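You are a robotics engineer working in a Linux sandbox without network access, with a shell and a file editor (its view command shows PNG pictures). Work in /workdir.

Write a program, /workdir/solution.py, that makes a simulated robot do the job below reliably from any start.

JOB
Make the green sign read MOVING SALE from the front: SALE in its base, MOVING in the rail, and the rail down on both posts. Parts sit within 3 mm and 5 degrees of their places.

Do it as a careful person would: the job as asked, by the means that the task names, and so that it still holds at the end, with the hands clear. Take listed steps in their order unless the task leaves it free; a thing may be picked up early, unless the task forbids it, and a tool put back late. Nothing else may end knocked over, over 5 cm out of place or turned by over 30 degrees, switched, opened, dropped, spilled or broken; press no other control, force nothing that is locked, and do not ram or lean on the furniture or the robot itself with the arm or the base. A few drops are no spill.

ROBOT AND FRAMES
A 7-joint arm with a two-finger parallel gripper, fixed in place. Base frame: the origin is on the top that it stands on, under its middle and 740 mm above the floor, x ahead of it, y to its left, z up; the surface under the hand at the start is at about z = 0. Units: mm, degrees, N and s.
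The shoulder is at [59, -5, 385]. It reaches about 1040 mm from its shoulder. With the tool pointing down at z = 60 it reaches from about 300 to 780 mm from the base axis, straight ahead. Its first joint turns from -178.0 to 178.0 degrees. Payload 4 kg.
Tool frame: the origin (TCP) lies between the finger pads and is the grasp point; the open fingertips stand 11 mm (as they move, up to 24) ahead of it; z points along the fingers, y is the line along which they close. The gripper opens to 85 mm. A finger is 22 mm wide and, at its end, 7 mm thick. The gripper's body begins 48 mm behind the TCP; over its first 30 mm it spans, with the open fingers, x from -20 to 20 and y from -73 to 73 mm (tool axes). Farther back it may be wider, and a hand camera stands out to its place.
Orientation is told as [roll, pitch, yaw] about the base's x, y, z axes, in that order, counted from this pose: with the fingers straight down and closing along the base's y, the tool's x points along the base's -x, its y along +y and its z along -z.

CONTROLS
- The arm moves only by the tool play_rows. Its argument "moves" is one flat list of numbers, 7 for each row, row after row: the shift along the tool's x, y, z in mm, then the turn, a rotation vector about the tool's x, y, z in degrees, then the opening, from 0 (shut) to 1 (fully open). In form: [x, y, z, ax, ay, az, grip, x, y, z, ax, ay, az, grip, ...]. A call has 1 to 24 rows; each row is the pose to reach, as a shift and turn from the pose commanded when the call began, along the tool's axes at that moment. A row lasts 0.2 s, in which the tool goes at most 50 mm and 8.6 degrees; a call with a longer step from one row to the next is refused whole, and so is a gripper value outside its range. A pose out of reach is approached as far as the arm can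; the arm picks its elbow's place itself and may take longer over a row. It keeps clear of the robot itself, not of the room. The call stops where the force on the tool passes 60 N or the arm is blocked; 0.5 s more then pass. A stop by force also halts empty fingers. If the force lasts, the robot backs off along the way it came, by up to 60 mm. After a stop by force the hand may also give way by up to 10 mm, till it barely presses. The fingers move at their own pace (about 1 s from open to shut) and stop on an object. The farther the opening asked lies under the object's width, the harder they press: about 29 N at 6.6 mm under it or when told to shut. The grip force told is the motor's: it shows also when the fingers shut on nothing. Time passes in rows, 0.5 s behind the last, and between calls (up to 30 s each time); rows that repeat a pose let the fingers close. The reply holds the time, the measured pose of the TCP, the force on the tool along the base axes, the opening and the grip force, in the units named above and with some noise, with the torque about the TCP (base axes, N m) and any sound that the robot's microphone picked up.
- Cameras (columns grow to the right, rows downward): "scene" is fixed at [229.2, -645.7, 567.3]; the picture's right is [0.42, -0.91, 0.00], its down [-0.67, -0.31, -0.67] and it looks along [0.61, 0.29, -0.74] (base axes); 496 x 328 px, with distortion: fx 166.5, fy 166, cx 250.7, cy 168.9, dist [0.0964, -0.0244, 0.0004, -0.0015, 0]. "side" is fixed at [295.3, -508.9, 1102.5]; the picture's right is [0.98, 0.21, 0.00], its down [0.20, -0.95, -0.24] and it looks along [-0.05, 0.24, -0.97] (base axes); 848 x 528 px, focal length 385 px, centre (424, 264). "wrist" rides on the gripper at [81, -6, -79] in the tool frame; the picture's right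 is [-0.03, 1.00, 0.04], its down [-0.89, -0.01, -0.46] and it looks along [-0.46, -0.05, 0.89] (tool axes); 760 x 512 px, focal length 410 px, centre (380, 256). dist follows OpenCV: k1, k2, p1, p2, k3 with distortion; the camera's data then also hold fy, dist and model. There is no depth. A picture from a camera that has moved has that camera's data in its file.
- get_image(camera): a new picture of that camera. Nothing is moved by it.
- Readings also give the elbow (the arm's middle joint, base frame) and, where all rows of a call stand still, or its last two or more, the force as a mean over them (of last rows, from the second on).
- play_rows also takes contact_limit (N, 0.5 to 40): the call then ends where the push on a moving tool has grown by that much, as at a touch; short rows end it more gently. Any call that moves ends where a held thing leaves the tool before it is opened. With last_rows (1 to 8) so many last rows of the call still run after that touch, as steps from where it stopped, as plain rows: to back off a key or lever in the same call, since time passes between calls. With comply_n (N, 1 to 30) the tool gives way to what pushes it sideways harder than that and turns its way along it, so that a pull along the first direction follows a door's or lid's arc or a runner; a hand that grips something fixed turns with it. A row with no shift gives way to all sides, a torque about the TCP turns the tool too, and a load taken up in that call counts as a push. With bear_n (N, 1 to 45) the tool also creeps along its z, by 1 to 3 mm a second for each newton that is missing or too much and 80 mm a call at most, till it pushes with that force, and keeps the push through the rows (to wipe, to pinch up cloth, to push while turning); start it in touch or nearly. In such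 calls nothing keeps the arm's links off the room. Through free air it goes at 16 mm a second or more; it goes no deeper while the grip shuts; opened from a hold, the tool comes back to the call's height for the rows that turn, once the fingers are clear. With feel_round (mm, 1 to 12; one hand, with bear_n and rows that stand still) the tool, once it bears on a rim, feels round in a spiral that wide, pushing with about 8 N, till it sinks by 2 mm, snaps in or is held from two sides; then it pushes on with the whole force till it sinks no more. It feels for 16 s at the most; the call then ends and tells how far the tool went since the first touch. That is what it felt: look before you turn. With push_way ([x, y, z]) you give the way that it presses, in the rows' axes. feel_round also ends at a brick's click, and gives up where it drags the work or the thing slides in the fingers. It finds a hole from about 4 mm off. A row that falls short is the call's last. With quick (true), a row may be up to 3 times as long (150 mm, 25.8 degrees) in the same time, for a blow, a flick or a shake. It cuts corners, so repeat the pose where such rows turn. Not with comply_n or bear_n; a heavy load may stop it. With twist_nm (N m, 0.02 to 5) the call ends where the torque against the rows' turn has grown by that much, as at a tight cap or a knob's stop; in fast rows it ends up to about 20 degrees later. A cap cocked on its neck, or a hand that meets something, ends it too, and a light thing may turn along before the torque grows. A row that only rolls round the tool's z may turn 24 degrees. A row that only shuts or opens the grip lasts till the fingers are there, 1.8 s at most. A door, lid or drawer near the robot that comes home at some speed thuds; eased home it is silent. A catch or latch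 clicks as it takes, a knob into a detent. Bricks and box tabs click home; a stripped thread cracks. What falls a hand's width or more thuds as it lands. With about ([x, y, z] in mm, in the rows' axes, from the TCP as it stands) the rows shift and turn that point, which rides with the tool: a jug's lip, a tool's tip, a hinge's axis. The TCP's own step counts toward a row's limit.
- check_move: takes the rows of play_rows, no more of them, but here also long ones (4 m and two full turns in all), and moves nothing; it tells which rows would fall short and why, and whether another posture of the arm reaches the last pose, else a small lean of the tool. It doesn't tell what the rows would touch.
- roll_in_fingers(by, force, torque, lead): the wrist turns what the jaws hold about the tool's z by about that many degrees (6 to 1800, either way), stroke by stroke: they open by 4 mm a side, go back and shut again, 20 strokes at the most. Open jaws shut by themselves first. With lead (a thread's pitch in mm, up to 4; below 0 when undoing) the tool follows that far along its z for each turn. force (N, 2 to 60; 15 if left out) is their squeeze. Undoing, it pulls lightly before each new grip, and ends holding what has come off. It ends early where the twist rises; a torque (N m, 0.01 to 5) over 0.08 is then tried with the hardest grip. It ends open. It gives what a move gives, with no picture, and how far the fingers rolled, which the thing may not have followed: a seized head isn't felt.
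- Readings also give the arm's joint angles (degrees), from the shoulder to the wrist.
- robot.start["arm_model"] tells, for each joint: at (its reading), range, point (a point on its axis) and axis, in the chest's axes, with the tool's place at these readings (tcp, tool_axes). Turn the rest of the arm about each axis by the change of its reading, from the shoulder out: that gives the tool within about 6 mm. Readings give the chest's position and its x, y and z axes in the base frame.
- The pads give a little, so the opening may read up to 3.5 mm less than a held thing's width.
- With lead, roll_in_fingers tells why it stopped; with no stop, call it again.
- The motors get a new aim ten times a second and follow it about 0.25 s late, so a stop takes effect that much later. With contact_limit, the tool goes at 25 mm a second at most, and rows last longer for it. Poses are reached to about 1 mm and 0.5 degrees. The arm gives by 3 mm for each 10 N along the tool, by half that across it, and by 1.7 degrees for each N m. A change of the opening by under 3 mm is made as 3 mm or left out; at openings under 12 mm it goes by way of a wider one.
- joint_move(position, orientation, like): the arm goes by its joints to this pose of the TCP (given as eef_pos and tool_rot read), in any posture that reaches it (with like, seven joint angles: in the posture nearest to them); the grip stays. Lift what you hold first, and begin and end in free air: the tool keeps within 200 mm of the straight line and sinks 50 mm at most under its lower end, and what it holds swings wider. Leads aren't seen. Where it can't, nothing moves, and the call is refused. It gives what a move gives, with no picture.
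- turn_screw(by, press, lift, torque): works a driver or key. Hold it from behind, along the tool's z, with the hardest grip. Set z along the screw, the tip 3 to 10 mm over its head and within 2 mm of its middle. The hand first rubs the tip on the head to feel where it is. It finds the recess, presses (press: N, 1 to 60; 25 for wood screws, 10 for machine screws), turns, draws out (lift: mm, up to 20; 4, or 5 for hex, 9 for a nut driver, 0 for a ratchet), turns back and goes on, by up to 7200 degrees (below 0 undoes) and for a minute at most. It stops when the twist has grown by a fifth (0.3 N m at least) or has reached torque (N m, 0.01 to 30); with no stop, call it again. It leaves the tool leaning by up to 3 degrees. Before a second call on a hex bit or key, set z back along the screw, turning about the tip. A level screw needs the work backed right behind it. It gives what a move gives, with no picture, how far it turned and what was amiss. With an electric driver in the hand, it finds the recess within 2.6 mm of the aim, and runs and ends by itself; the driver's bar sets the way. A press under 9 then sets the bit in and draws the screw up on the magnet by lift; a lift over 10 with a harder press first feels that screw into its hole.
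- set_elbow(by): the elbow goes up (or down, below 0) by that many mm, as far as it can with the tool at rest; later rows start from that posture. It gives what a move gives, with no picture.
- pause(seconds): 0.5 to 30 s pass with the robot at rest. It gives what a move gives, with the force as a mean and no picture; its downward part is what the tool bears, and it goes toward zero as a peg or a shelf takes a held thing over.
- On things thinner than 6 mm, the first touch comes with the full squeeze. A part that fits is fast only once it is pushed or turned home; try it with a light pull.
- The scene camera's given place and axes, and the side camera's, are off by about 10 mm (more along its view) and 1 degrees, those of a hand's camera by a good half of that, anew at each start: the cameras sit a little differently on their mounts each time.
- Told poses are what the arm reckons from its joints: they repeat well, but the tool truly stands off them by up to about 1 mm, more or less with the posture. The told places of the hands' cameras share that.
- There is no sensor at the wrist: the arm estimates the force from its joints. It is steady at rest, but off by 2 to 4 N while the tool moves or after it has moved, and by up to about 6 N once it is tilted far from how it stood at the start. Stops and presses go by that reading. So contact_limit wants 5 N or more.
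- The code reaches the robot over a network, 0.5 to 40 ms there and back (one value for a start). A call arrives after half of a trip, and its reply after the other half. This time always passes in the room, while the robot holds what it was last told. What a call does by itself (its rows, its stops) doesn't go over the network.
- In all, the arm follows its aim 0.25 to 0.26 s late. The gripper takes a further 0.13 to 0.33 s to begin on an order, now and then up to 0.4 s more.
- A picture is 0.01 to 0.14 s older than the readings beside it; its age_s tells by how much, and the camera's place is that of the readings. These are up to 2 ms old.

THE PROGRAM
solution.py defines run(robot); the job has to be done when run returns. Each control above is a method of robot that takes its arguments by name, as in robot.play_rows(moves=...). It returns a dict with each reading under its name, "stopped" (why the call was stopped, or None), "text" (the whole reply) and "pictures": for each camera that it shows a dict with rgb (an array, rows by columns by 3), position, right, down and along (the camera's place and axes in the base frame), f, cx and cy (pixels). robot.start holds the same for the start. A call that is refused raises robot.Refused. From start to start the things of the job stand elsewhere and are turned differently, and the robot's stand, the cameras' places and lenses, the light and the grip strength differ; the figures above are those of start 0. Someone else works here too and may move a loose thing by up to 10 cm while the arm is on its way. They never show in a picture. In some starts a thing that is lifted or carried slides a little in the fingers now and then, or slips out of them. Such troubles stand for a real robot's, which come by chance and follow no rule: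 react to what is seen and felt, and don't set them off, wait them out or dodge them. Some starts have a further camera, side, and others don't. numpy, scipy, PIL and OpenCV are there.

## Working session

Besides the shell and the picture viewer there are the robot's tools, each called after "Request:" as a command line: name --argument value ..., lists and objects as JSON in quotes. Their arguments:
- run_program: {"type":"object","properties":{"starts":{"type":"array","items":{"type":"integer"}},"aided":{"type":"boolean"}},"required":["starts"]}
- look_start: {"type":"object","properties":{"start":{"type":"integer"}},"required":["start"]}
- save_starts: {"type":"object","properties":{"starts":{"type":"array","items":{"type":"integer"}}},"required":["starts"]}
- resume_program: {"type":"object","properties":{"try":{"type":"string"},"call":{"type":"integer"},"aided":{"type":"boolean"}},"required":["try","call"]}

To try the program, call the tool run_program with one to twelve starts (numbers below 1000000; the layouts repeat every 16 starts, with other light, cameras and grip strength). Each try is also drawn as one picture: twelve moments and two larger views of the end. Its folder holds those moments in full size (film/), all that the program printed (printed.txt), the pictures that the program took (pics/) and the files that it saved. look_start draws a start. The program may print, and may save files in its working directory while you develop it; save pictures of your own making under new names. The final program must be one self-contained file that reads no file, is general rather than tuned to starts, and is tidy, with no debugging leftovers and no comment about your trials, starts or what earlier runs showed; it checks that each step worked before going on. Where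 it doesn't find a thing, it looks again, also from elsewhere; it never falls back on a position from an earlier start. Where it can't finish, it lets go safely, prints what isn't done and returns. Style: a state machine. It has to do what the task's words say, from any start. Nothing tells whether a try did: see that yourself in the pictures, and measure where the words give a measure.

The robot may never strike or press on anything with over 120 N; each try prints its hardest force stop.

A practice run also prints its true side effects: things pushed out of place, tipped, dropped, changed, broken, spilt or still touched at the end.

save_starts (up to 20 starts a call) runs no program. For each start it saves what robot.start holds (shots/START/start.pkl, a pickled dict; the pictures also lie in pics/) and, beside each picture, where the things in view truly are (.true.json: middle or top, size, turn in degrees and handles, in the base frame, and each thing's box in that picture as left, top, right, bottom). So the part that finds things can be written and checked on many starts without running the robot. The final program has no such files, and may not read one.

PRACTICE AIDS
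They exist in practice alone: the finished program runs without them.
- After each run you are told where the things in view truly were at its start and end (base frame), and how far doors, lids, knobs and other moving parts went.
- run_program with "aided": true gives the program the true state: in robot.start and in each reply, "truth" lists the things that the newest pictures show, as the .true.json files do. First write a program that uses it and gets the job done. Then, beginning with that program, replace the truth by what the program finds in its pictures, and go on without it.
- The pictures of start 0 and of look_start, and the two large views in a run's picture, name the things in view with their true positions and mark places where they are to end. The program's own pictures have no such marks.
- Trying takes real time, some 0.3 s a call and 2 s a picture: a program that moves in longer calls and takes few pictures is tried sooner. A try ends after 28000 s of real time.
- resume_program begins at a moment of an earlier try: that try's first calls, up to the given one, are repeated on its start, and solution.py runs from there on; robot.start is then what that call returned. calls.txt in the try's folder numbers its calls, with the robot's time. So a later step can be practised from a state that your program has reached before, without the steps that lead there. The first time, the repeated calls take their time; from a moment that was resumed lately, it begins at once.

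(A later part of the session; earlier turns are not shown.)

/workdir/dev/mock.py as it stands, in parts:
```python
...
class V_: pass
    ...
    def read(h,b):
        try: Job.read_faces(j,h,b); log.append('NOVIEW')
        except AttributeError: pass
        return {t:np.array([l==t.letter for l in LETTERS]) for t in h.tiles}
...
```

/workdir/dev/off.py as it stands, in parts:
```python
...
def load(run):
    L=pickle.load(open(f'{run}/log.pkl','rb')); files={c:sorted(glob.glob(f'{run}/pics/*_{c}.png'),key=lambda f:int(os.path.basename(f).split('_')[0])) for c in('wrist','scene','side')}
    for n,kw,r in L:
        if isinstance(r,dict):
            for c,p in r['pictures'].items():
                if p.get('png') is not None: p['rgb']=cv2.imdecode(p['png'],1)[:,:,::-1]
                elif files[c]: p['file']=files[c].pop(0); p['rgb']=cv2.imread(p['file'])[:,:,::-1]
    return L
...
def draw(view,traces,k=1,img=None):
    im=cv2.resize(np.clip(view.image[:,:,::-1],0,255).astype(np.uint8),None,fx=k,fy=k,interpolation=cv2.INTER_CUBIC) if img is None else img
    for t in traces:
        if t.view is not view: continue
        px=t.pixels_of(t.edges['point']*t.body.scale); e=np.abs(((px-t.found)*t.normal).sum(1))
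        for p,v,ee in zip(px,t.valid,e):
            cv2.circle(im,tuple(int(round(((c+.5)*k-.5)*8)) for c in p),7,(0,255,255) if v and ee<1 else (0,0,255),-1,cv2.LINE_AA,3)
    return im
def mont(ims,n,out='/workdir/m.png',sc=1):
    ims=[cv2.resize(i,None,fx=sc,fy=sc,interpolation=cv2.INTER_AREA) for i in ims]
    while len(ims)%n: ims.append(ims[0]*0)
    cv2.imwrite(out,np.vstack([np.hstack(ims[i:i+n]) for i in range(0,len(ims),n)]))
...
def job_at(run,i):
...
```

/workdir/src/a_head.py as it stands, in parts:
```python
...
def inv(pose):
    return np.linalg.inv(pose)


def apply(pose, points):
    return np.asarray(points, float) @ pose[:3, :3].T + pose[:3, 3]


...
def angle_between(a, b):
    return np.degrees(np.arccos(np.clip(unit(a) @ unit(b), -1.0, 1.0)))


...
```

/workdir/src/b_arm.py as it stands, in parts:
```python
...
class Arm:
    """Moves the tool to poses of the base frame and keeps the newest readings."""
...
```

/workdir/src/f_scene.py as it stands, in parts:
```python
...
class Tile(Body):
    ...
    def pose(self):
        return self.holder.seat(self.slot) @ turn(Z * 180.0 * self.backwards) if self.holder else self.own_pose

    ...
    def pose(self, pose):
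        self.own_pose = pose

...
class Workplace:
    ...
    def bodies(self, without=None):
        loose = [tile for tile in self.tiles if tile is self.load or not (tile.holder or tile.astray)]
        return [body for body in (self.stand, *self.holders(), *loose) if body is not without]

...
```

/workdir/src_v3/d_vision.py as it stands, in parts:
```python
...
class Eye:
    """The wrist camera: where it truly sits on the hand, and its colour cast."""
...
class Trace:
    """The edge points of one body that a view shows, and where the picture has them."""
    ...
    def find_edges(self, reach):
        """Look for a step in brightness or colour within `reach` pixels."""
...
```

Request:
run_program --starts '[60,61,62,63,64,65,66,67,68,69]'

```text
start 60: the program ran to its end; ended at 1137 s after 570 calls; force stops 0; side effects: none; picture: runs/022_start60/film.png
truly, at the start (base frame, mm): sign rail middle [376.0, -98.0, 3.0], turned -48.0 degrees; letter tile middle [807.0, -212.0, 37.0], turned 130.0 degrees; letter tile middle [339.0, 303.0, 37.0], turned 131.0 degrees; letter tile middle [196.0, 258.0, 37.0], turned 146.0 degrees; letter tile middle [695.0, -303.0, 37.0], turned 160.0 degrees; letter tile middle [380.0, 256.0, 37.0], turned 131.0 degrees; letter tile middle [247.0, 224.0, 37.0], turned 146.0 degrees; letter tile middle [637.0, -282.0, 37.0], turned 160.0 degrees; letter tile middle [847.0, -259.0, 37.0], turned 130.0 degrees; letter tile middle [767.0, -165.0, 37.0], turned 130.0 degrees; letter tile middle [299.0, 349.0, 37.0], turned 131.0 degrees; tile rack middle [339.0, 303.0, 3.0], turned -49.0 degrees; tile rack middle [221.0, 241.0, 3.0], turned -34.0 degrees; sign base middle [485.0, 9.0, 58.0], turned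 -42.0 degrees
truly, at the end (base frame, mm): sign rail middle [485.0, 10.0, 100.0], turned -42.0 degrees; letter tile middle [427.0, 61.0, 44.0], turned -42.0 degrees; letter tile middle [466.0, 26.0, 44.0], turned -42.0 degrees; letter tile middle [506.0, -8.0, 44.0], turned -42.0 degrees; letter tile middle [544.0, -43.0, 44.0], turned -42.0 degrees; letter tile middle [387.0, 97.0, 134.0], turned -42.0 degrees; letter tile middle [427.0, 62.0, 134.0], turned -42.0 degrees; letter tile middle [466.0, 28.0, 134.0], turned -42.0 degrees; letter tile middle [505.0, -8.0, 134.0], turned -42.0 degrees; letter tile middle [544.0, -42.0, 134.0], turned -42.0 degrees; letter tile middle [583.0, -78.0, 134.0], turned -42.0 degrees; sign base middle [485.0, 9.0, 58.0], turned -42.0 degrees; tile rack middle [339.0, 303.0, 3.0], turned -49.0 degrees; tile rack middle [666.0, -293.0, 3.0], turned -20.0 degrees
SEAT_TILE: the arm did not arrive (the held thing left the tool; the commanded pose is now the measured one)
PARK_TILE: the arm did not arrive (the held thing left the tool; the commanded pose is now the measured one)
PARK_TILE: the arm did not arrive (the held thing left the tool; the commanded pose is now the measured one)
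FETCH_RAIL: the arm did not arrive (stopped in row 3: the held thing left the tool; the commanded pose is now the measured one)
The sign reads MOVING SALE.
real 1246 s cpu 214 s

start 61: the program ran to its end; ended at 717 s after 396 calls; force stops 0; side effects: none; picture: runs/022_start61/film.png
truly, at the start (base frame, mm): sign rail middle [184.0, 200.0, 7.0], turned -92.0 degrees; letter tile middle [393.0, -108.0, 43.0], turned 84.0 degrees; letter tile middle [464.0, 572.0, 43.0], turned 102.0 degrees; letter tile middle [218.0, 638.0, 43.0], turned 72.0 degrees; letter tile middle [262.0, -123.0, 43.0], turned 68.0 degrees; letter tile middle [478.0, 508.0, 43.0], turned 102.0 degrees; letter tile middle [197.0, 576.0, 43.0], turned 72.0 degrees; letter tile middle [289.0, -64.0, 43.0], turned 65.0 degrees; letter tile middle [386.0, -173.0, 43.0], turned 84.0 degrees; letter tile middle [401.0, -43.0, 43.0], turned 84.0 degrees; letter tile middle [450.0, 636.0, 43.0], turned -81.0 degrees; sign base middle [317.0, 254.0, 65.0], turned -93.0 degrees; tile rack middle [393.0, -108.0, 7.0], turned -96.0 degrees; tile rack middle [275.0, -93.0, 7.0], turned -115.0 degrees
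truly, at the end (base frame, mm): sign rail middle [316.0, 254.0, 110.0], turned -93.0 degrees; letter tile middle [321.0, 337.0, 50.0], turned -93.0 degrees; letter tile middle [318.0, 282.0, 50.0], turned -93.0 degrees; letter tile middle [316.0, 226.0, 50.0], turned -93.0 degrees; letter tile middle [312.0, 171.0, 50.0], turned -93.0 degrees; letter tile middle [324.0, 393.0, 146.0], turned -93.0 degrees; letter tile middle [321.0, 338.0, 146.0], turned -93.0 degrees; letter tile middle [318.0, 282.0, 146.0], turned -93.0 degrees; letter tile middle [315.0, 227.0, 146.0], turned -93.0 degrees; letter tile middle [312.0, 172.0, 146.0], turned -93.0 degrees; letter tile middle [309.0, 116.0, 146.0], turned -93.0 degrees; sign base middle [317.0, 254.0, 65.0], turned -93.0 degrees
The sign reads MOVING SALE.
real 739 s cpu 50 s

start 62: the program ran to its end; ended at 537 s after 329 calls; force stops 0; side effects: none; picture: runs/022_start62/film.png
truly, at the start (base frame, mm): sign rail middle [211.0, 211.0, 2.0], turned -96.0 degrees; letter tile middle [389.0, -296.0, 35.0], turned 76.0 degrees; letter tile middle [402.0, 471.0, 35.0], turned 109.0 degrees; letter tile middle [310.0, 447.0, 35.0], turned -104.0 degrees; letter tile middle [201.0, -241.0, 35.0], turned -129.0 degrees; letter tile middle [424.0, 414.0, 35.0], turned 111.0 degrees; letter tile middle [292.0, 389.0, 35.0], turned 73.0 degrees; letter tile middle [240.0, -194.0, 35.0], turned 49.0 degrees; letter tile middle [374.0, -355.0, 35.0], turned 76.0 degrees; letter tile middle [404.0, -236.0, 35.0], turned 76.0 degrees; letter tile middle [380.0, 528.0, 35.0], turned 111.0 degrees; tile rack middle [301.0, 418.0, 2.0], turned -107.0 degrees; tile rack middle [402.0, 471.0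, 2.0], turned -69.0 degrees
truly, at the end (base frame, mm): sign rail middle [324.0, 114.0, 98.0], turned -102.0 degrees; letter tile middle [340.0, 190.0, 43.0], turned -102.0 degrees; letter tile middle [329.0, 139.0, 43.0], turned -102.0 degrees; letter tile middle [319.0, 89.0, 43.0], turned -101.0 degrees; letter tile middle [308.0, 38.0, 43.0], turned -102.0 degrees; letter tile middle [350.0, 241.0, 131.0], turned -102.0 degrees; letter tile middle [339.0, 190.0, 131.0], turned -102.0 degrees; letter tile middle [329.0, 140.0, 131.0], turned -101.0 degrees; letter tile middle [319.0, 89.0, 131.0], turned -102.0 degrees; letter tile middle [309.0, 38.0, 131.0], turned -101.0 degrees; letter tile middle [298.0, -12.0, 131.0], turned -102.0 degrees; sign base middle [324.0, 114.0, 56.0], turned -102.0 degrees; tile rack middle [301.0, 418.0, 2.0], turned -107.0 degrees
The sign reads MOVING SALE.
real 565 s cpu 18 s

start 63: the program ran to its end; ended at 1115 s after 576 calls; force stops 0; side effects: none; picture: runs/022_start63/film.png
truly, at the start (base frame, mm): sign rail middle [204.0, 288.0, 8.0], turned -87.0 degrees; letter tile middle [470.0, -101.0, 42.0], turned 79.0 degrees; letter tile middle [409.0, 588.0, 42.0], turned 60.0 degrees; letter tile middle [249.0, 609.0, 42.0], turned 116.0 degrees; letter tile middle [283.0, -126.0, 42.0], turned 89.0 degrees; letter tile middle [378.0, 533.0, 42.0], turned 60.0 degrees; letter tile middle [273.0, 550.0, 42.0], turned 112.0 degrees; letter tile middle [284.0, -63.0, 42.0], turned 89.0 degrees; letter tile middle [458.0, -163.0, 42.0], turned 79.0 degrees; letter tile middle [482.0, -38.0, 42.0], turned 79.0 degrees; letter tile middle [441.0, 643.0, 42.0], turned 60.0 degrees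; sign base middle [350.0, 250.0, 64.0], turned -96.0 degrees; tile rack middle [409.0, 588.0, 8.0], turned -120.0 degrees; tile rack middle [261.0, 579.0, 8.0], turned -68.0 degrees
truly, at the end (base frame, mm): sign rail middle [350.0, 250.0, 108.0], turned -96.0 degrees; letter tile middle [359.0, 330.0, 50.0], turned -96.0 degrees; letter tile middle [353.0, 276.0, 50.0], turned -96.0 degrees; letter tile middle [348.0, 222.0, 50.0], turned -96.0 degrees; letter tile middle [342.0, 169.0, 50.0], turned -96.0 degrees; letter tile middle [365.0, 384.0, 142.0], turned -96.0 degrees; letter tile middle [359.0, 331.0, 142.0], turned -96.0 degrees; letter tile middle [353.0, 277.0, 142.0], turned -97.0 degrees; letter tile middle [347.0, 224.0, 142.0], turned -97.0 degrees; letter tile middle [342.0, 170.0, 142.0], turned -96.0 degrees; letter tile middle [336.0, 116.0, 142.0], turned -96.0 degrees; sign base middle [350.0, 249.0, 64.0], turned -96.0 degrees; tile rack middle [261.0, 579.0, 8.0], turned -68.0 degrees
SEAT_TILE: the arm did not arrive (the held thing left the tool; the commanded pose is now the measured one)
PARK_TILE: the arm did not arrive (the held thing left the tool; the commanded pose is now the measured one)
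The sign reads MOVING SALE.
real 1208 s cpu 177 s

start 64: the program ran to its end; ended at 507 s after 306 calls; force stops 0; side effects: none; picture: runs/022_start64/film.png
truly, at the start (base frame, mm): sign rail middle [200.0, -349.0, 11.0], turned -87.0 degrees; letter tile middle [472.0, -619.0, 46.0], turned -89.0 degrees; letter tile middle [442.0, 70.0, 46.0], turned 134.0 degrees; letter tile middle [308.0, 41.0, 46.0], turned 87.0 degrees; letter tile middle [298.0, -687.0, 46.0], turned 67.0 degrees; letter tile middle [487.0, 23.0, 46.0], turned 134.0 degrees; letter tile middle [304.0, -24.0, 46.0], turned 87.0 degrees; letter tile middle [323.0, -627.0, 46.0], turned -116.0 degrees; letter tile middle [476.0, -685.0, 46.0], turned 93.0 degrees; letter tile middle [469.0, -554.0, 46.0], turned 97.0 degrees; letter tile middle [397.0, 117.0, 46.0], turned 134.0 degrees; sign base middle [348.0, -312.0, 69.0], turned -92.0 degrees
truly, at the end (base frame, mm): sign rail middle [348.0, -312.0, 114.0], turned -93.0 degrees; letter tile middle [352.0, -228.0, 54.0], turned -92.0 degrees; letter tile middle [349.0, -284.0, 54.0], turned -93.0 degrees; letter tile middle [347.0, -340.0, 54.0], turned -92.0 degrees; letter tile middle [345.0, -395.0, 54.0], turned -92.0 degrees; letter tile middle [354.0, -173.0, 150.0], turned -93.0 degrees; letter tile middle [352.0, -229.0, 150.0], turned -93.0 degrees; letter tile middle [350.0, -284.0, 150.0], turned -93.0 degrees; letter tile middle [346.0, -339.0, 150.0], turned -93.0 degrees; letter tile middle [344.0, -394.0, 150.0], turned -93.0 degrees; letter tile middle [341.0, -450.0, 150.0], turned -93.0 degrees; sign base middle [348.0, -312.0, 69.0], turned -92.0 degrees; tile rack middle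 [306.0, 9.0, 11.0], turned -93.0 degrees
The sign reads MOVING SALE.
real 552 s cpu 19 s

start 65: the program ran to its end; ended at 1176 s after 642 calls; force stops 0; side effects: none; picture: runs/022_start65/film.png
truly, at the start (base frame, mm): sign rail middle [295.0, 36.0, 4.0], turned -148.0 degrees; letter tile middle [212.0, -403.0, 39.0], turned 53.0 degrees; letter tile middle [711.0, -13.0, 39.0], turned 38.0 degrees; letter tile middle [598.0, 249.0, 39.0], turned 64.0 degrees; letter tile middle [40.0, -240.0, 39.0], turned 42.0 degrees; letter tile middle [660.0, -53.0, 39.0], turned 38.0 degrees; letter tile middle [569.0, 190.0, 39.0], turned 64.0 degrees; letter tile middle [88.0, -196.0, 39.0], turned -137.0 degrees; letter tile middle [172.0, -455.0, 39.0], turned -128.0 degrees; letter tile middle [251.0, -351.0, 39.0], turned 52.0 degrees; letter tile middle [762.0, 28.0, 39.0], turned 38.0 degrees; tile rack middle [212.0, -403.0, 4.0], turned -127.0 degrees; tile rack middle [64.0, -218.0, 4.0], turned -138.0 degrees; sign base middle [405.0, -84.0, 61.0], turned -141.0 degrees
truly, at the end (base frame, mm): sign rail middle [391.0, 14.0, 4.0], turned -138.0 degrees; letter tile middle [471.0, -32.0, 47.0], turned -141.0 degrees; letter tile middle [427.0, -67.0, 47.0], turned -141.0 degrees; letter tile middle [384.0, -103.0, 47.0], turned -141.0 degrees; letter tile middle [342.0, -137.0, 47.0], turned -141.0 degrees; letter tile middle [494.0, 107.0, 39.0], turned -138.0 degrees; letter tile middle [453.0, 70.0, 39.0], turned -138.0 degrees; letter tile middle [412.0, 32.0, 39.0], turned -138.0 degrees; letter tile middle [371.0, -5.0, 39.0], turned -138.0 degrees; letter tile middle [330.0, -42.0, 39.0], turned -138.0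 degrees; letter tile middle [289.0, -79.0, 39.0], turned -138.0 degrees; sign base middle [406.0, -85.0, 61.0], turned -141.0 degrees; tile rack middle [584.0, 219.0, 4.0], turned -116.0 degrees; tile rack middle [711.0, -13.0, 4.0], turned -142.0 degrees; tile rack middle [64.0, -218.0, 4.0], turned -138.0 degrees
FETCH_RAIL: a part is no longer where it was
FETCH_RAIL: a part is no longer where it was
FETCH_RAIL: a part is no longer where it was
FETCH_RAIL: a part is no longer where it was
FETCH_RAIL: a part is no longer where it was
FETCH_RAIL: a part is no longer where it was
FETCH_RAIL: a part is no longer where it was
Not done: the rail on the posts
real 1288 s cpu 152 s

start 66: the program ran to its end; ended at 651 s after 368 calls; force stops 0; side effects: none; picture: runs/022_start66/film.png
truly, at the start (base frame, mm): sign rail middle [344.0, 116.0, 2.0], turned -141.0 degrees; letter tile middle [310.0, -322.0, 35.0], turned 41.0 degrees; letter tile middle [733.0, 105.0, 35.0], turned 38.0 degrees; letter tile middle [561.0, 374.0, 35.0], turned 26.0 degrees; letter tile middle [233.0, -241.0, 35.0], turned 41.0 degrees; letter tile middle [684.0, 67.0, 35.0], turned 38.0 degrees; letter tile middle [506.0, 347.0, 35.0], turned 26.0 degrees; letter tile middle [279.0, -200.0, 35.0], turned 41.0 degrees; letter tile middle [260.0, -358.0, 35.0], turned 38.0 degrees; letter tile middle [359.0, -285.0, 35.0], turned 36.0 degrees; letter tile middle [781.0, 143.0, 35.0], turned 38.0 degrees; sign base middle [473.0, 31.0, 56.0], turned -130.0 degrees; tile rack middle [733.0, 105.0, 2.0], turned -142.0 degrees; tile rack middle [256.0, -221.0, 2.0], turned -139.0 degrees
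truly, at the end (base frame, mm): sign rail middle [473.0, 31.0, 99.0], turned -130.0 degrees; letter tile middle [524.0, 91.0, 43.0], turned -130.0 degrees; letter tile middle [490.0, 51.0, 43.0], turned -130.0 degrees; letter tile middle [456.0, 11.0, 43.0], turned -130.0 degrees; letter tile middle [423.0, -29.0, 43.0], turned -130.0 degrees; letter tile middle [557.0, 131.0, 132.0], turned -130.0 degrees; letter tile middle [523.0, 91.0, 132.0], turned -130.0 degrees; letter tile middle [490.0, 50.0, 132.0], turned -130.0 degrees; letter tile middle [456.0, 11.0, 132.0], turned -130.0 degrees; letter tile middle [422.0, -29.0, 132.0], turned -130.0 degrees; letter tile middle [389.0, -69.0, 132.0], turned -130.0 degrees; sign base middle [473.0, 31.0, 56.0], turned -130.0 degrees; tile rack middle [733.0, 105.0, 2.0], turned -142.0 degrees; tile rack middle [533.0, 360.0, 2.0], turned -154.0 degrees
FETCH_TILE: the arm did not arrive (stopped in row 3: the held thing left the tool; the commanded pose is now the measured one)
The sign reads MOVING SALE.
real 687 s cpu 48 s

start 67: the program ran to its end; ended at 542 s after 326 calls; force stops 0; side effects: none; picture: runs/022_start67/film.png
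truly, at the start (base frame, mm): sign rail middle [298.0, 8.0, 9.0], turned -141.0 degrees; letter tile middle [197.0, -362.0, 44.0], turned 9.0 degrees; letter tile middle [651.0, -9.0, 44.0], turned 43.0 degrees; letter tile middle [622.0, 198.0, 44.0], turned 38.0 degrees; letter tile middle [61.0, -248.0, 44.0], turned 1.0 degrees; letter tile middle [605.0, -52.0, 44.0], turned 43.0 degrees; letter tile middle [572.0, 159.0, 44.0], turned 41.0 degrees; letter tile middle [124.0, -247.0, 44.0], turned 1.0 degrees; letter tile middle [135.0, -372.0, 44.0], turned 9.0 degrees; letter tile middle [259.0, -352.0, 44.0], turned 5.0 degrees; letter tile middle [697.0, 33.0, 44.0], turned 43.0 degrees; tile rack middle [597.0, 179.0, 9.0], turned -142.0 degrees; sign base middle [363.0, -100.0, 65.0], turned -132.0 degrees; tile rack middle [651.0, -9.0, 9.0], turned -137.0 degrees
truly, at the end (base frame, mm): sign rail middle [363.0, -100.0, 108.0], turned -132.0 degrees; letter tile middle [417.0, -41.0, 51.0], turned -132.0 degrees; letter tile middle [381.0, -80.0, 51.0], turned -132.0 degrees; letter tile middle [346.0, -120.0, 51.0], turned -132.0 degrees; letter tile middle [310.0, -159.0, 51.0], turned -132.0 degrees; letter tile middle [452.0, -2.0, 142.0], turned -132.0 degrees; letter tile middle [417.0, -41.0, 142.0], turned -132.0 degrees; letter tile middle [381.0, -80.0, 142.0], turned -132.0 degrees; letter tile middle [344.0, -120.0, 142.0], turned -132.0 degrees; letter tile middle [309.0, -159.0, 142.0], turned -132.0 degrees; letter tile middle [273.0, -198.0, 142.0], turned -132.0 degrees; sign base middle [363.0, -100.0, 65.0], turned -132.0 degrees; tile rack middle [93.0, -248.0, 9.0], turned -179.0 degrees; tile rack middle [651.0, -9.0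, 9.0], turned -137.0 degrees; tile rack middle [197.0, -362.0, 9.0], turned -171.0 degrees
The sign reads MOVING SALE.
real 590 s cpu 19 s

start 68: the program ran to its end; ended at 656 s after 362 calls; force stops 0; side effects: none; picture: runs/022_start68/film.png
truly, at the start (base frame, mm): sign rail middle [326.0, -59.0, 6.0], turned -45.0 degrees; letter tile middle [769.0, -141.0, 40.0], turned 155.0 degrees; letter tile middle [323.0, 312.0, 40.0], turned 147.0 degrees; letter tile middle [143.0, 250.0, 40.0], turned 180.0 degrees; letter tile middle [573.0, -267.0, 40.0], turned 119.0 degrees; letter tile middle [377.0, 278.0, 40.0], turned 147.0 degrees; letter tile middle [207.0, 249.0, 40.0], turned 180.0 degrees; letter tile middle [543.0, -211.0, 40.0], turned 119.0 degrees; letter tile middle [829.0, -163.0, 40.0], turned 159.0 degrees; letter tile middle [710.0, -119.0, 40.0], turned 159.0 degrees; letter tile middle [270.0, 346.0, 40.0], turned 147.0 degrees; tile rack middle [558.0, -239.0, 6.0], turned -61.0 degrees; sign base middle [408.0, 46.0, 62.0], turned -45.0 degrees; tile rack middle [769.0, -141.0, 6.0], turned -21.0 degrees
truly, at the end (base frame, mm): sign rail middle [407.0, 46.0, 106.0], turned -45.0 degrees; letter tile middle [350.0, 103.0, 48.0], turned -45.0 degrees; letter tile middle [388.0, 65.0, 48.0], turned -45.0 degrees; letter tile middle [427.0, 27.0, 48.0], turned -45.0 degrees; letter tile middle [465.0, -11.0, 48.0], turned -45.0 degrees; letter tile middle [312.0, 141.0, 140.0], turned -45.0 degrees; letter tile middle [350.0, 103.0, 140.0], turned -45.0 degrees; letter tile middle [388.0, 65.0, 140.0], turned -45.0 degrees; letter tile middle [426.0, 28.0, 140.0], turned -45.0 degrees; letter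 tile middle [464.0, -10.0, 140.0], turned -44.0 degrees; letter tile middle [503.0, -48.0, 140.0], turned -45.0 degrees; sign base middle [408.0, 46.0, 62.0], turned -45.0 degrees; tile rack middle [558.0, -239.0, 6.0], turned -61.0 degrees; tile rack middle [323.0, 312.0, 6.0], turned -33.0 degrees; tile rack middle [175.0, 250.0, 6.0], turned 0.0 degrees
The sign reads MOVING SALE.
real 699 s cpu 35 s

start 69: the program ran to its end; ended at 767 s after 431 calls; force stops 0; side effects: none; picture: runs/022_start69/film.png
truly, at the start (base frame, mm): sign rail middle [380.0, 240.0, 8.0], turned 60.0 degrees; letter tile middle [313.0, -268.0, 43.0], turned 71.0 degrees; letter tile middle [731.0, 278.0, 43.0], turned 86.0 degrees; letter tile middle [630.0, 387.0, 43.0], turned 90.0 degrees; letter tile middle [221.0, -188.0, 43.0], turned 48.0 degrees; letter tile middle [726.0, 213.0, 43.0], turned 86.0 degrees; letter tile middle [629.0, 322.0, 43.0], turned 90.0 degrees; letter tile middle [264.0, -140.0, 43.0], turned -136.0 degrees; letter tile middle [292.0, -329.0, 43.0], turned 71.0 degrees; letter tile middle [335.0, -206.0, 43.0], turned -109.0 degrees; letter tile middle [735.0, 343.0, 43.0], turned 86.0 degrees; sign base middle [461.0, 37.0, 65.0], turned -129.0 degrees; tile rack middle [313.0, -268.0, 8.0], turned -109.0 degrees; tile rack middle [243.0, -164.0, 8.0], turned -132.0 degrees
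truly, at the end (base frame, mm): sign rail middle [462.0, 37.0, 110.0], turned 51.0 degrees; letter tile middle [514.0, 102.0, 51.0], turned -129.0 degrees; letter tile middle [479.0, 59.0, 51.0], turned -129.0 degrees; letter tile middle [445.0, 16.0, 51.0], turned -129.0 degrees; letter tile middle [410.0, -27.0, 51.0], turned -129.0 degrees; letter tile middle [549.0, 145.0, 146.0], turned -129.0 degrees; letter tile middle [515.0, 102.0, 146.0], turned -129.0 degrees; letter tile middle [480.0, 59.0, 146.0], turned -129.0 degrees; letter tile middle [445.0, 16.0, 146.0], turned -129.0 degrees; letter tile middle [410.0, -27.0, 146.0], turned -129.0 degrees; letter tile middle [375.0, -70.0, 146.0], turned -129.0 degrees; sign base middle [461.0, 37.0, 65.0], turned -129.0 degrees; tile rack middle [243.0, -164.0, 8.0], turned -132.0 degrees; tile rack middle [313.0, -268.0, 8.0], turned -109.0 degrees
SEAT_TILE: the arm did not arrive (the held thing left the tool; the commanded pose is now the measured one)
The sign reads MOVING SALE.
real 827 s cpu 82 s
```

```bash
cd /workdir && grep -n -A60 -m1 FETCH_RAIL runs/022_start65/notes.txt | cut -c1-200; echo; grep -n -A70 -m1 FETCH_RAIL runs/022_start60/notes.txt | cut -c1-200
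```

```text
155:340 FETCH_RAIL 592.2
156-343   refit 420.0 1.00 1.00 [-0.57 -0.43  0.03] [ 0.01 -0.   -0.01]
157-348   picked [ 0.01  0.11 -0.06] [ 0.13 -0.03 -0.06] y 0.13 33.6
158-352   refit 430.0 0.00 0.00 [-0. -0.  0.] [-0.  0.  0.]
159-352 TROUBLE a part is no longer where it was
160-352 RECOVER 609.5
161-356   set down [-0.12 -0.05 -0.17] [-0.2  0.9 -2.5] True
162-380   relocate 430.0 [0.8 0.8] (np.float64(0.5057073774030965), np.float64(0.06765207929690882))
163-380   relocate 420.0 [0.78 0.78 0.64 0.78 0.68 0.28 0.22 0.22 0.15] (np.float64(0.750664734789055), np.float64(0.1327480032205509))
164-380   relocate 198.0 [1. 1.] (np.float64(1.6908951380408639), np.float64(0.03503555184687136))
165-380   relocate 198.0 [1. 1.] (np.float64(0.5204320886819193), np.float64(0.05168706970581942))
166-380   relocate 132.0 [0.99 0.99] (np.float64(1.398087845562752), np.float64(0.0258562681824794))
167-380   relocate 132.0 [0.99 0.99] (np.float64(0.7017464154446555), np.float64(0.03535779548454825))
168-380 CHOOSE 651.6
169-380 INSPECT 651.6
170-384   refit 430.0 0.73 0.72 [ 0.13 -0.75  0.04] [ 0.01 -0.01  0.07]
171-384   read [('S', 0.97), ('A', 0.97), ('L', 0.97), ('E', 0.96)]
172-388   refit 420.0 0.78 0.78 [ 0.2   0.56 -0.3 ] [ 0.01 -0.01  0.03]
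173-388   read [('M', 0.97), ('O', 0.97), ('V', 0.98), ('I', 0.99), ('N', 0.97), ('G', 0.95)]
174-388 FETCH_RAIL 680.3
175-391   refit 420.0 1.00 1.00 [-0.48 -0.47 -0.11] [ 0.   -0.   -0.04]
176-396   picked [-0.   -0.36 -0.  ] [ 0.07 -0.   -0.02] y 0.1 33.6
177-400   refit 430.0 0.00 0.00 [ 0. -0.  0.] [-0.  0.  0.]
178-400 TROUBLE a part is no longer where it was
179-400 RECOVER 699.1
180-404   set down [-0.4  -0.28 -0.01] [ 0.   0.  -3.2] True
181-427   relocate 430.0 [0.85 0.85] (np.float64(0.8997675984113851), np.float64(0.0994818417287292))
182-427   relocate 420.0 [0.75 0.75 0.6  0.75 0.64 0.19 0.14 0.16 0.1 ] (np.float64(0.3321835258878941), np.float64(0.1678384832807175))
183-427   relocate 198.0 [1. 1.] (np.float64(0.4879952492139524), np.float64(0.08397943737425977))
184-427   relocate 198.0 [1. 1.] (np.float64(0.18267012990229572), np.float64(0.027868936013920115))
185-427   relocate 132.0 [0.99 0.99] (np.float64(0.3295992125384857), np.float64(0.08791008571845249))
186-427   relocate 132.0 [0.99 0.99] (np.float64(0.5660826118134298), np.float64(0.11221591881727017))
187-427 CHOOSE 740.1
188-427 INSPECT 740.1
189-431   refit 430.0 0.72 0.72 [ 0.25 -0.34 -0.08] [ 0.01 -0.01  0.05]
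190-431   read [('S', 0.97), ('A', 0.97), ('L', 0.97), ('E', 0.96)]
191-435   refit 420.0 0.79 0.79 [ 0.48  0.13 -0.29] [ 0.01 -0.    0.02]
192-435   read [('M', 0.97), ('O', 0.96), ('V', 0.98), ('I', 0.99), ('N', 0.97), ('G', 0.96)]
193-435 FETCH_RAIL 772.1
194-438   refit 420.0 0.98 0.98 [-0.6  -0.22  0.  ] [ 0.01 -0.   -0.04]
195-443   picked [ 0.   -0.16  0.  ] [ 0.   -0.   -0.01] y 0.08 33.6
196-447   refit 430.0 0.00 0.00 [0. 0. 0.] [ 0.  0. -0.]
197-447 TROUBLE a part is no longer where it was
198-447 RECOVER 789.5
199-451   set down [ 0.18 -0.33  0.05] [-0.1 -0.4 -2.6] True
200-474   relocate 430.0 [0.81 0.81] (np.float64(0.41696810725594013), np.float64(0.03792990124619557))
201-474   relocate 420.0 [0.73 0.73 0.57 0.73 0.61 0.2  0.13 0.15 0.13] (np.float64(0.4655647742806406), np.float64(0.2710946148918738))
202-474   relocate 198.0 [1. 1.] (np.float64(0.21651024219105083), np.float64(0.07176746224143415))
203-474   relocate 198.0 [1. 1.] (np.float64(0.12858498217835876), np.float64(0.01168036239783068))
204-474   relocate 132.0 [0.99 0.99] (np.float64(0.3754284464571214), np.float64(0.034404407438091394))
205-474   relocate 132.0 [0.99 0.98] (np.float64(0.20258465443347534), np.float64(0.04244757040907264))
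206-474 CHOOSE 831.1
207-474 INSPECT 831.1
208-478   refit 430.0 0.72 0.72 [ 0.   -0.44  0.08] [ 0.01 -0.01  0.06]
209-478   read [('S', 0.97), ('A', 0.97), ('L', 0.98), ('E', 0.96)]
210-482   refit 420.0 0.77 0.77 [ 0.52  0.05 -0.19] [ 0.01 -0.    0.04]
211-482   read [('M', 0.97), ('O', 0.96), ('V', 0.98), ('I', 0.99), ('N', 0.97), ('G', 0.95)]
212-482 FETCH_RAIL 864.1
213-485   refit 420.0 0.76 0.76 [-0.74  0.15 -0.07] [ 0.   -0.   -0.02]
214-490   picked [ 0.   -0.55  0.01] [-0.17  0.   -0.01] y 0.05 33.6
215-494   refit 430.0 0.00 0.00 [ 0.  0. -0.] [ 0.  0. -0.]

218:507 FETCH_RAIL 1026.6
219-510   refit 420.0 0.93 0.93 [ 0.03 -0.63 -0.1 ] [-0.01 -0.    0.1 ]
220-515   picked [ 0.5  -0.14  0.01] [-0.2  -0.    0.08] y 0.3 31.6
221-517       >> stopped in row 3: the held thing left the tool; the commanded pose is now the measured one
222-517 TROUBLE the arm did not arrive (stopped in row 3: the held thing left the tool; the commanded pose is now the measured one)
223-517 RECOVER 1039.4
224-539   relocate 430.0 [0.86 0.86] (np.float64(0.9863658517143744), np.float64(0.010430839675160241))
225-539   relocate 420.0 [0.8  0.8  0.65 0.77 0.66 0.34 0.28 0.28 0.21] (np.float64(0.6108592808957345), np.float64(0.28252039293860315))
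226-539   relocate 198.0 [1. 1.] (np.float64(0.3668619921450052), np.float64(0.0026584066793888324))
227-539   relocate 198.0 [1. 1.] (np.float64(0.6854555266714932), np.float64(0.026110172040645554))
228-539   relocate 132.0 [0.97 0.97] (np.float64(0.32400829107771606), np.float64(0.17414595602896818))
229-539   relocate 132.0 [1. 1.] (np.float64(0.2195002655263074), np.float64(0.05510228241095501))
230-539 CHOOSE 1071.2
231-539 INSPECT 1071.2
232-542   refit 430.0 0.77 0.77 [-0.39  0.39 -0.24] [0.01 0.01 0.03]
233-542   read [('S', 0.97), ('A', 0.97), ('L', 0.98), ('E', 0.97)]
234-546   refit 420.0 0.81 0.81 [-0.05  0.34 -0.06] [ 0.01  0.   -0.1 ]
235-546   read [('M', 0.94), ('O', 0.96), ('V', 0.96), ('I', 0.99), ('N', 0.97), ('G', 0.96)]
236-546 FETCH_RAIL 1102.6
237-549   refit 420.0 0.90 0.90 [ 0.   -0.26 -0.11] [-0.01 -0.    0.14]
238-554   picked [ 0.34 -0.35  0.01] [-0.08  0.    0.06] y 0.29 32.1
239-558   refit 430.0 0.81 0.81 [ 0.22 -0.31 -0.01] [0.   0.   0.01]
240-559 SEAT_RAIL 1119.0
241-561   lower 0 0 [-0.1   0.03  0.34] [-0.54  1.52  2.6 ] False
242-564 INSPECT 1129.8
243-568   refit 430.0 0.66 0.65 [-0.51  0.07 -0.02] [ 0.    0.01 -0.1 ]
244-568   read [('S', 0.96), ('A', 0.97), ('L', 0.98), ('E', 0.96)]
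245-570   refit 420.0 0.79 0.79 [-0.89  0.19 -0.01] [ 0.01  0.   -0.27]
246-570   read [('M', 0.97), ('O', 0.96), ('V', 0.97), ('I', 0.99), ('N', 0.97), ('G', 0.96)]
```

View /workdir/runs/022_start65/film.png

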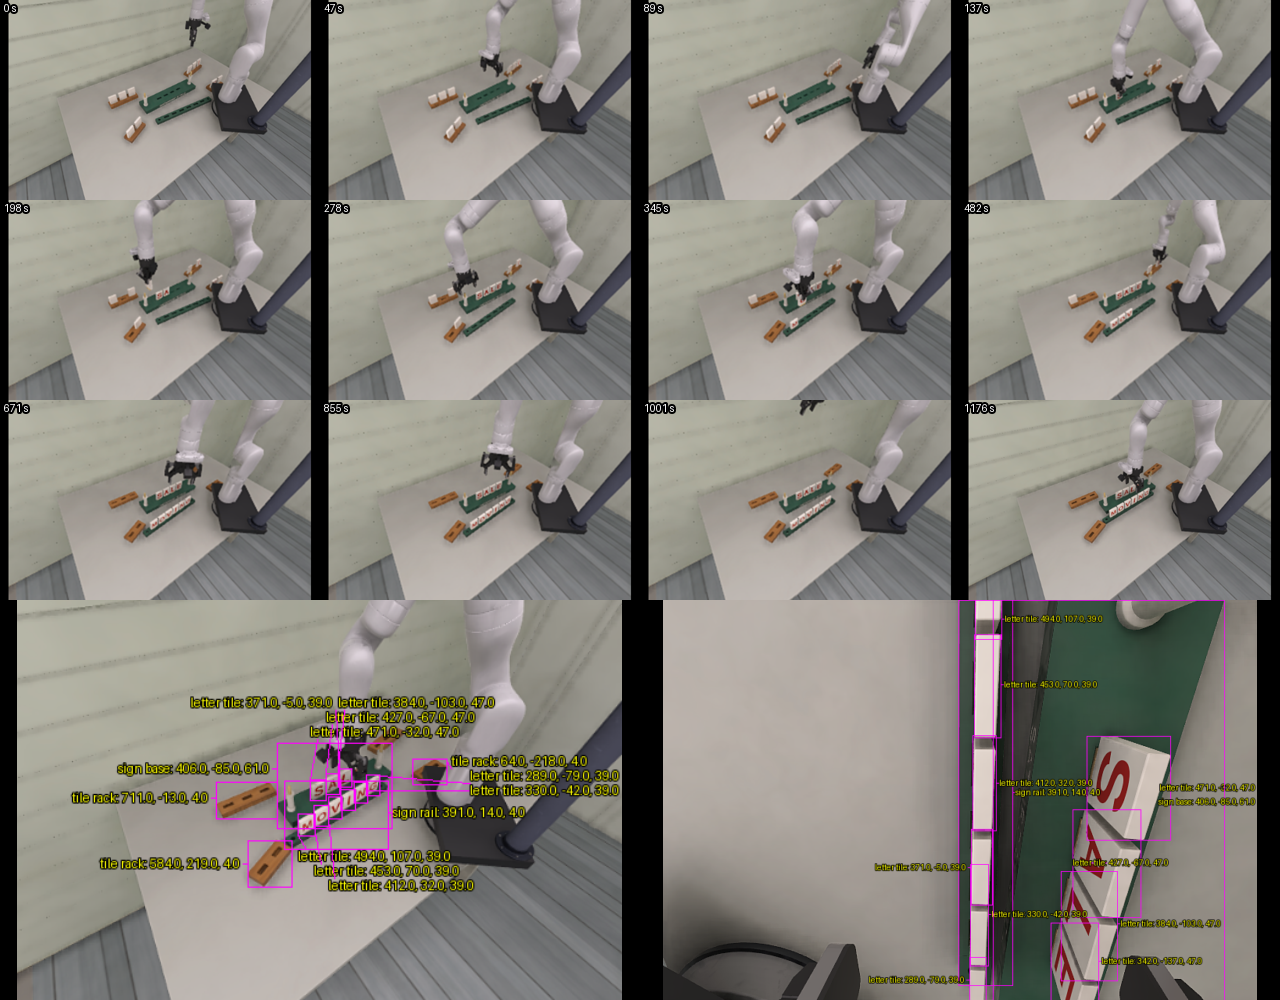

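```bash
cd /workdir && cat dev/off.py
```

```text
"""offline helpers"""
import pickle,glob,json,sys,os,time
for _f in sorted(glob.glob('/workdir/src/*.py')): exec(compile(open(_f).read(),_f,'exec'))
np.set_printoptions(precision=2, suppress=True, linewidth=170)
def load(run):
    L=pickle.load(open(f'{run}/log.pkl','rb')); files={c:sorted(glob.glob(f'{run}/pics/*_{c}.png'),key=lambda f:int(os.path.basename(f).split('_')[0])) for c in('wrist','scene','side')}
    for n,kw,r in L:
        if isinstance(r,dict):
            for c,p in r['pictures'].items():
                if p.get('png') is not None: p['rgb']=cv2.imdecode(p['png'],1)[:,:,::-1]
                elif files[c]: p['file']=files[c].pop(0); p['rgb']=cv2.imread(p['file'])[:,:,::-1]
    return L
def views_of(run):
    L=load(run)
    class R: start=L[0][2]
    arm=Arm(R); eye=Eye(arm); V=[]; gap=85; T={}
    for n,kw,r in L:
        if not isinstance(r,dict): continue
        gap=r.get('finger_gap',gap)
        if n=='get_image' and 'wrist' in r['pictures']:
            V.append(View(eye,r['pictures']['wrist'],gap)); V[-1].truth=r.get('truth')
        if len(V)<=8:
            for t in r.get('truth',[]): T[(t['name'],round(t['centre'][0]/5),round(t['centre'][1]/5))]=t
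    return eye,V,list(T.values())
def draw(view,traces,k=1,img=None):
    im=cv2.resize(np.clip(view.image[:,:,::-1],0,255).astype(np.uint8),None,fx=k,fy=k,interpolation=cv2.INTER_CUBIC) if img is None else img
    for t in traces:
        if t.view is not view: continue
        px=t.pixels_of(t.edges['point']*t.body.scale); e=np.abs(((px-t.found)*t.normal).sum(1))
        for p,v,ee in zip(px,t.valid,e):
            cv2.circle(im,tuple(int(round(((c+.5)*k-.5)*8)) for c in p),7,(0,255,255) if v and ee<1 else (0,0,255),-1,cv2.LINE_AA,3)
    return im
def mont(ims,n,out='/workdir/m.png',sc=1):
    ims=[cv2.resize(i,None,fx=sc,fy=sc,interpolation=cv2.INTER_AREA) for i in ims]
    while len(ims)%n: ims.append(ims[0]*0)
    cv2.imwrite(out,np.vstack([np.hstack(ims[i:i+n]) for i in range(0,len(ims),n)]))
_cache={}
def run_data(run):
    if run not in _cache:
        _cache.clear(); _cache[run]=load(run),pickle.load(open(run+'/snaps.pkl','rb'))
    return _cache[run]
def job_at(run,i):
    L,S=run_data(run); s=S[i]
    class R: start=L[0][2]
    j=Job(R); j.eye.mount=s['mount']; j.eye.white=s['white']; j.table=s['table']; j.scale=s['scale']
    H=[Body({4:base_shape,6:rail_shape}.get(n,lambda:rack_shape(n))(),p,j.scale) for n,p in s['holders']]
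    if H: j.base,j.rail,*j.racks=H
    for letter,h,slot,back,pose,*more in s['tiles']:
        t=Tile(j.scale); t.letter=letter; t.pose=pose; j.tiles.append(t); t.astray=bool(more and more[0])
        if h is not None: t.put(H[h],slot,back)
    j.load=None if s['load'] is None else j.rail if s['load']=='rail' else j.tiles[s['load']]
    j.grip=s['grip']; j.grasp=s['grasp'] and Grasp(*s['grasp'][:3])
    if s['target']: j.target=(H[s['target'][0]],s['target'][1])
    if s['tile'] is not None: j.tile=j.tiles[s['tile']]
    j.arm.reading=s['reading']; j.arm.aim=j.arm.pose; j.arm.opening=s['opening']
    v=View(j.eye,L[i][2]['pictures']['wrist'],j.arm.gap); v.truth=L[i][2].get('truth')
    return j,v
def plan_map(j,extra=(),k=0.45):
    im=np.full((int(1500*k),int(1150*k),3),255,np.uint8)
    P=lambda p:np.round(np.stack([(p[...,0]+150)*k,(750-p[...,1])*k],-1)).astype(np.int32)
    cv2.circle(im,tuple(P(j.arm.shoulder).tolist()),int(260*k),(200,200,200))
    for (pose,boxes),c in [(o,(0,0,0)) for o in j.obstacles(j)[1:]]+[(e,(0,0,255)) for e in extra]:
        for b in boxes: cv2.polylines(im,[cv2.convexHull(P(apply(pose,grid(*b.T))))],True,c)
    return im
```

```bash
cd /workdir && cat > /tmp/t40.py <<'EOF'
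exec(open('/workdir/dev/off.py').read())
ims=[]
for run,i in (('runs/022_start65',352),('runs/022_start60',558)):
    j,v=job_at(run,i)
    t=Trace(v,j.base,j.bodies(),False).find_edges(4)
    print(len(t.pixels),(inv(j.base.pose)@j.rail.pose)[:3,3],apply(inv(j.base.pose),v.pose[:3,3]), j.eye.mount[:3,3])
    ims.append(draw(v,[t]))
mont(ims,2)
EOF
python3 /tmp/t40.py; grep -h -B1 'SEAT_RAIL' runs/01[89]_*/notes.txt runs/022*/notes.txt | grep -v '^--' | grep -v SEAT_RAIL | cut -c1-100
```

```text
0 [-50.21 -82.5  161.62] [-134.49  -93.2   256.06] [ 84.14  -5.89 -58.86]
274 [ -4.44 -83.48 154.64] [ 72.58 -85.01 263.47] [ 77.64  -3.02 -77.69]
555   refit 430.0 0.82 0.82 [-0.65  0.11  0.03] [0.   0.   0.03]
377   refit 430.0 0.81 0.81 [ 0.31 -0.31 -0.05] [-0.    0.   -0.02]
338   refit 430.0 0.84 0.84 [-0.16  0.79  0.  ] [-0.01 -0.   -0.06]
595   refit 430.0 0.93 0.93 [ 0.68 -0.23 -0.06] [ 0.01 -0.    0.09]
318   refit 430.0 0.85 0.86 [ 0.77 -0.8   0.06] [-0.   0.   0.3]
344   refit 430.0 0.90 0.90 [-0.    0.17  0.01] [ 0.   -0.    0.04]
313   refit 430.0 0.95 0.95 [ 0.24  0.27 -0.09] [-0.01 -0.    0.03]
311   refit 430.0 0.80 0.80 [ 0.09 -0.13  0.1 ] [0.01 0.   0.02]
285   refit 430.0 0.85 0.85 [ 0.03  0.03 -0.  ] [0.   0.   0.07]
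318   refit 430.0 0.82 0.82 [ 0.31  0.47 -0.1 ] [-0.   -0.    0.03]
520   refit 430.0 0.88 0.88 [-0.44 -0.23 -0.14] [-0.01 -0.   -0.1 ]
320   refit 430.0 0.86 0.86 [0.56 0.25 0.05] [ 0.01  0.   -0.08]
289   refit 430.0 0.88 0.88 [0.49 0.41 0.1 ] [ 0.01 -0.    0.02]
370   refit 430.0 0.84 0.84 [ 0.47 -0.35  0.02] [ 0.01  0.   -0.06]
435   refit 430.0 0.87 0.87 [ 0.57 -0.02  0.05] [ 0.    0.   -0.07]
482   refit 430.0 1.00 1.00 [-0.14  0.    0.01] [ 0.   -0.    0.14]
303   refit 430.0 0.96 0.96 [ 0.26 -0.18 -0.  ] [-0.    0.    0.03]
358   refit 430.0 0.99 0.99 [ 0.05 -0.41 -0.01] [-0.   -0.   -0.02]
309   refit 430.0 1.00 1.00 [ 0.12 -0.09  0.02] [ 0.01 -0.    0.23]
343   refit 430.0 0.91 0.91 [-0.34  0.02 -0.03] [-0.   -0.    0.15]
558   refit 430.0 0.81 0.81 [ 0.22 -0.31 -0.01] [0.   0.   0.01]
374   refit 430.0 0.86 0.86 [-0.02 -0.23 -0.02] [0.01 0.   0.1 ]
317   refit 430.0 1.00 1.00 [ 0.37 -0.04 -0.01] [-0.   -0.    0.06]
561   refit 430.0 0.82 0.82 [ 0.18 -0.02 -0.05] [-0.    0.    0.17]
291   refit 430.0 0.90 0.90 [ 0.4   0.2  -0.08] [-0.01 -0.    0.07]
352   refit 430.0 0.89 0.89 [-0.06  0.29  0.06] [ 0.   -0.   -0.05]
314   refit 430.0 0.87 0.87 [0.76 0.05 0.06] [-0.    0.    0.05]
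346   refit 430.0 0.86 0.86 [-0.41  0.41 -0.05] [0.   0.   0.03]
416   refit 430.0 0.84 0.84 [ 0.67  0.08 -0.08] [0.   0.   0.12]
```

View /workdir/m.png

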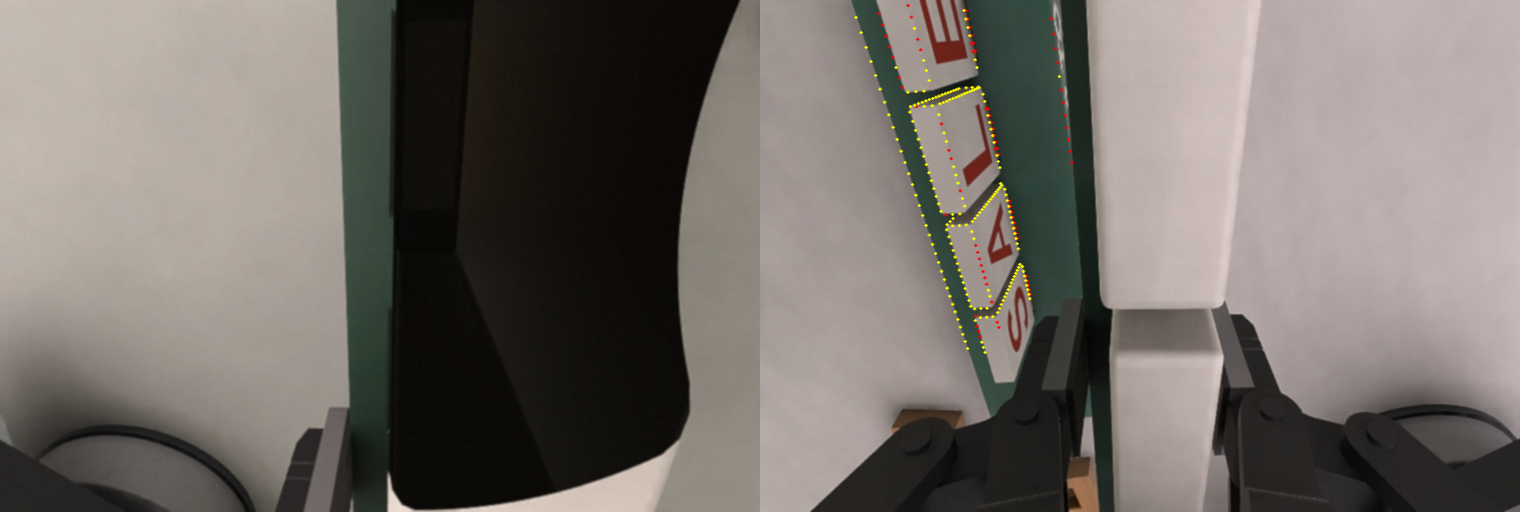

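```bash
cd /workdir && cat > /tmp/t41.py <<'EOF'
exec(open('/workdir/dev/off.py').read())
M=[]
for f in sorted(glob.glob('shots/*/start.pkl')):
    class R: start=pickle.load(open(f,'rb'))
    a=Arm(R); e=Eye(a); M.append([int(f.split('/')[1]),*e.told_mount[:3,3],angle_between(e.told_mount[:3,2],Z),R.start['pictures']['wrist']['f']])
M=np.array(M); print(M.min(0),M.max(0),M.mean(0),M.std(0)); print(M[np.argsort(-M[:,3])][:8]); print(np.sort(M[:,3]))
EOF
python3 /tmp/t41.py; grep -h front runs/022*/notes.txt
```

```text
[  0.    76.57  -6.9  -80.    20.57 356.4 ] [ 59.    88.1    6.46 -69.    30.35 450.2 ] [ 29.5   83.01  -0.62 -76.36  25.58 404.24] [17.32  2.66  3.33  2.28  3.05 27.47]
[[ 33.    81.7   -1.36 -69.    29.23 416.6 ]
 [ 10.    84.7    0.8  -72.9   26.08 433.8 ]
 [ 35.    79.69  -5.64 -73.    21.11 415.  ]
 [ 26.    81.     1.2  -73.1   22.   366.4 ]
 [  9.    85.    -0.3  -73.2   27.5  425.9 ]
 [ 22.    81.     5.   -73.6   21.45 408.9 ]
 [ 28.    78.09   4.64 -73.6   21.34 392.3 ]
 [  5.    83.     0.63 -73.7   29.7  412.1 ]]
[-80.   -79.86 -79.7  -79.7  -79.44 -79.4  -79.4  -79.3  -79.2  -79.2  -79.2  -78.9  -78.5  -78.4  -78.38 -78.05 -77.8  -77.6  -77.45 -77.34 -77.27 -77.2  -77.2  -77.1
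 -77.05 -77.   -76.8  -76.75 -76.6  -76.6  -76.5  -76.25 -76.25 -76.2  -75.9  -75.8  -75.8  -75.7  -75.7  -75.5  -75.4  -75.2  -75.1  -74.75 -74.4  -74.3  -74.23 -74.2
 -74.1  -74.   -73.8  -73.8  -73.7  -73.6  -73.6  -73.2  -73.1  -73.   -72.9  -69.  ]
27 front [0.   0.52] 0.933 -6.97 [ 77.64  -3.02 -77.69] 421.5
28 front [0.   0.53] 0.987 -3.547 [ 86.05  -0.71 -80.48] 397.3
26 front [0.   0.52] 0.922 -8.516 [ 77.   -11.11 -77.99] 409.5
28 front [0.   0.51] 0.957 -2.71 [ 89.26  -0.39 -81.56] 396.0
27 front [0.   0.53] 0.989 -0.64 [ 79.34   2.26 -74.5 ] 416.3
27 front [0.   0.51] 0.984 -7.237 [ 84.14  -5.89 -58.86] 379.6
27 front [0.   0.52] 0.93 -8.487 [ 71.05  -2.3  -76.86] 383.9
28 front [0.   0.51] 0.949 -1.261 [ 74.77   2.79 -74.59] 397.5
29 front [0.   0.52] 0.96 -5.167 [ 82.12  -3.08 -85.2 ] 402.2
27 front [0.  0.5] 0.987 -4.051 [ 87.28   4.68 -87.41] 378.3
```

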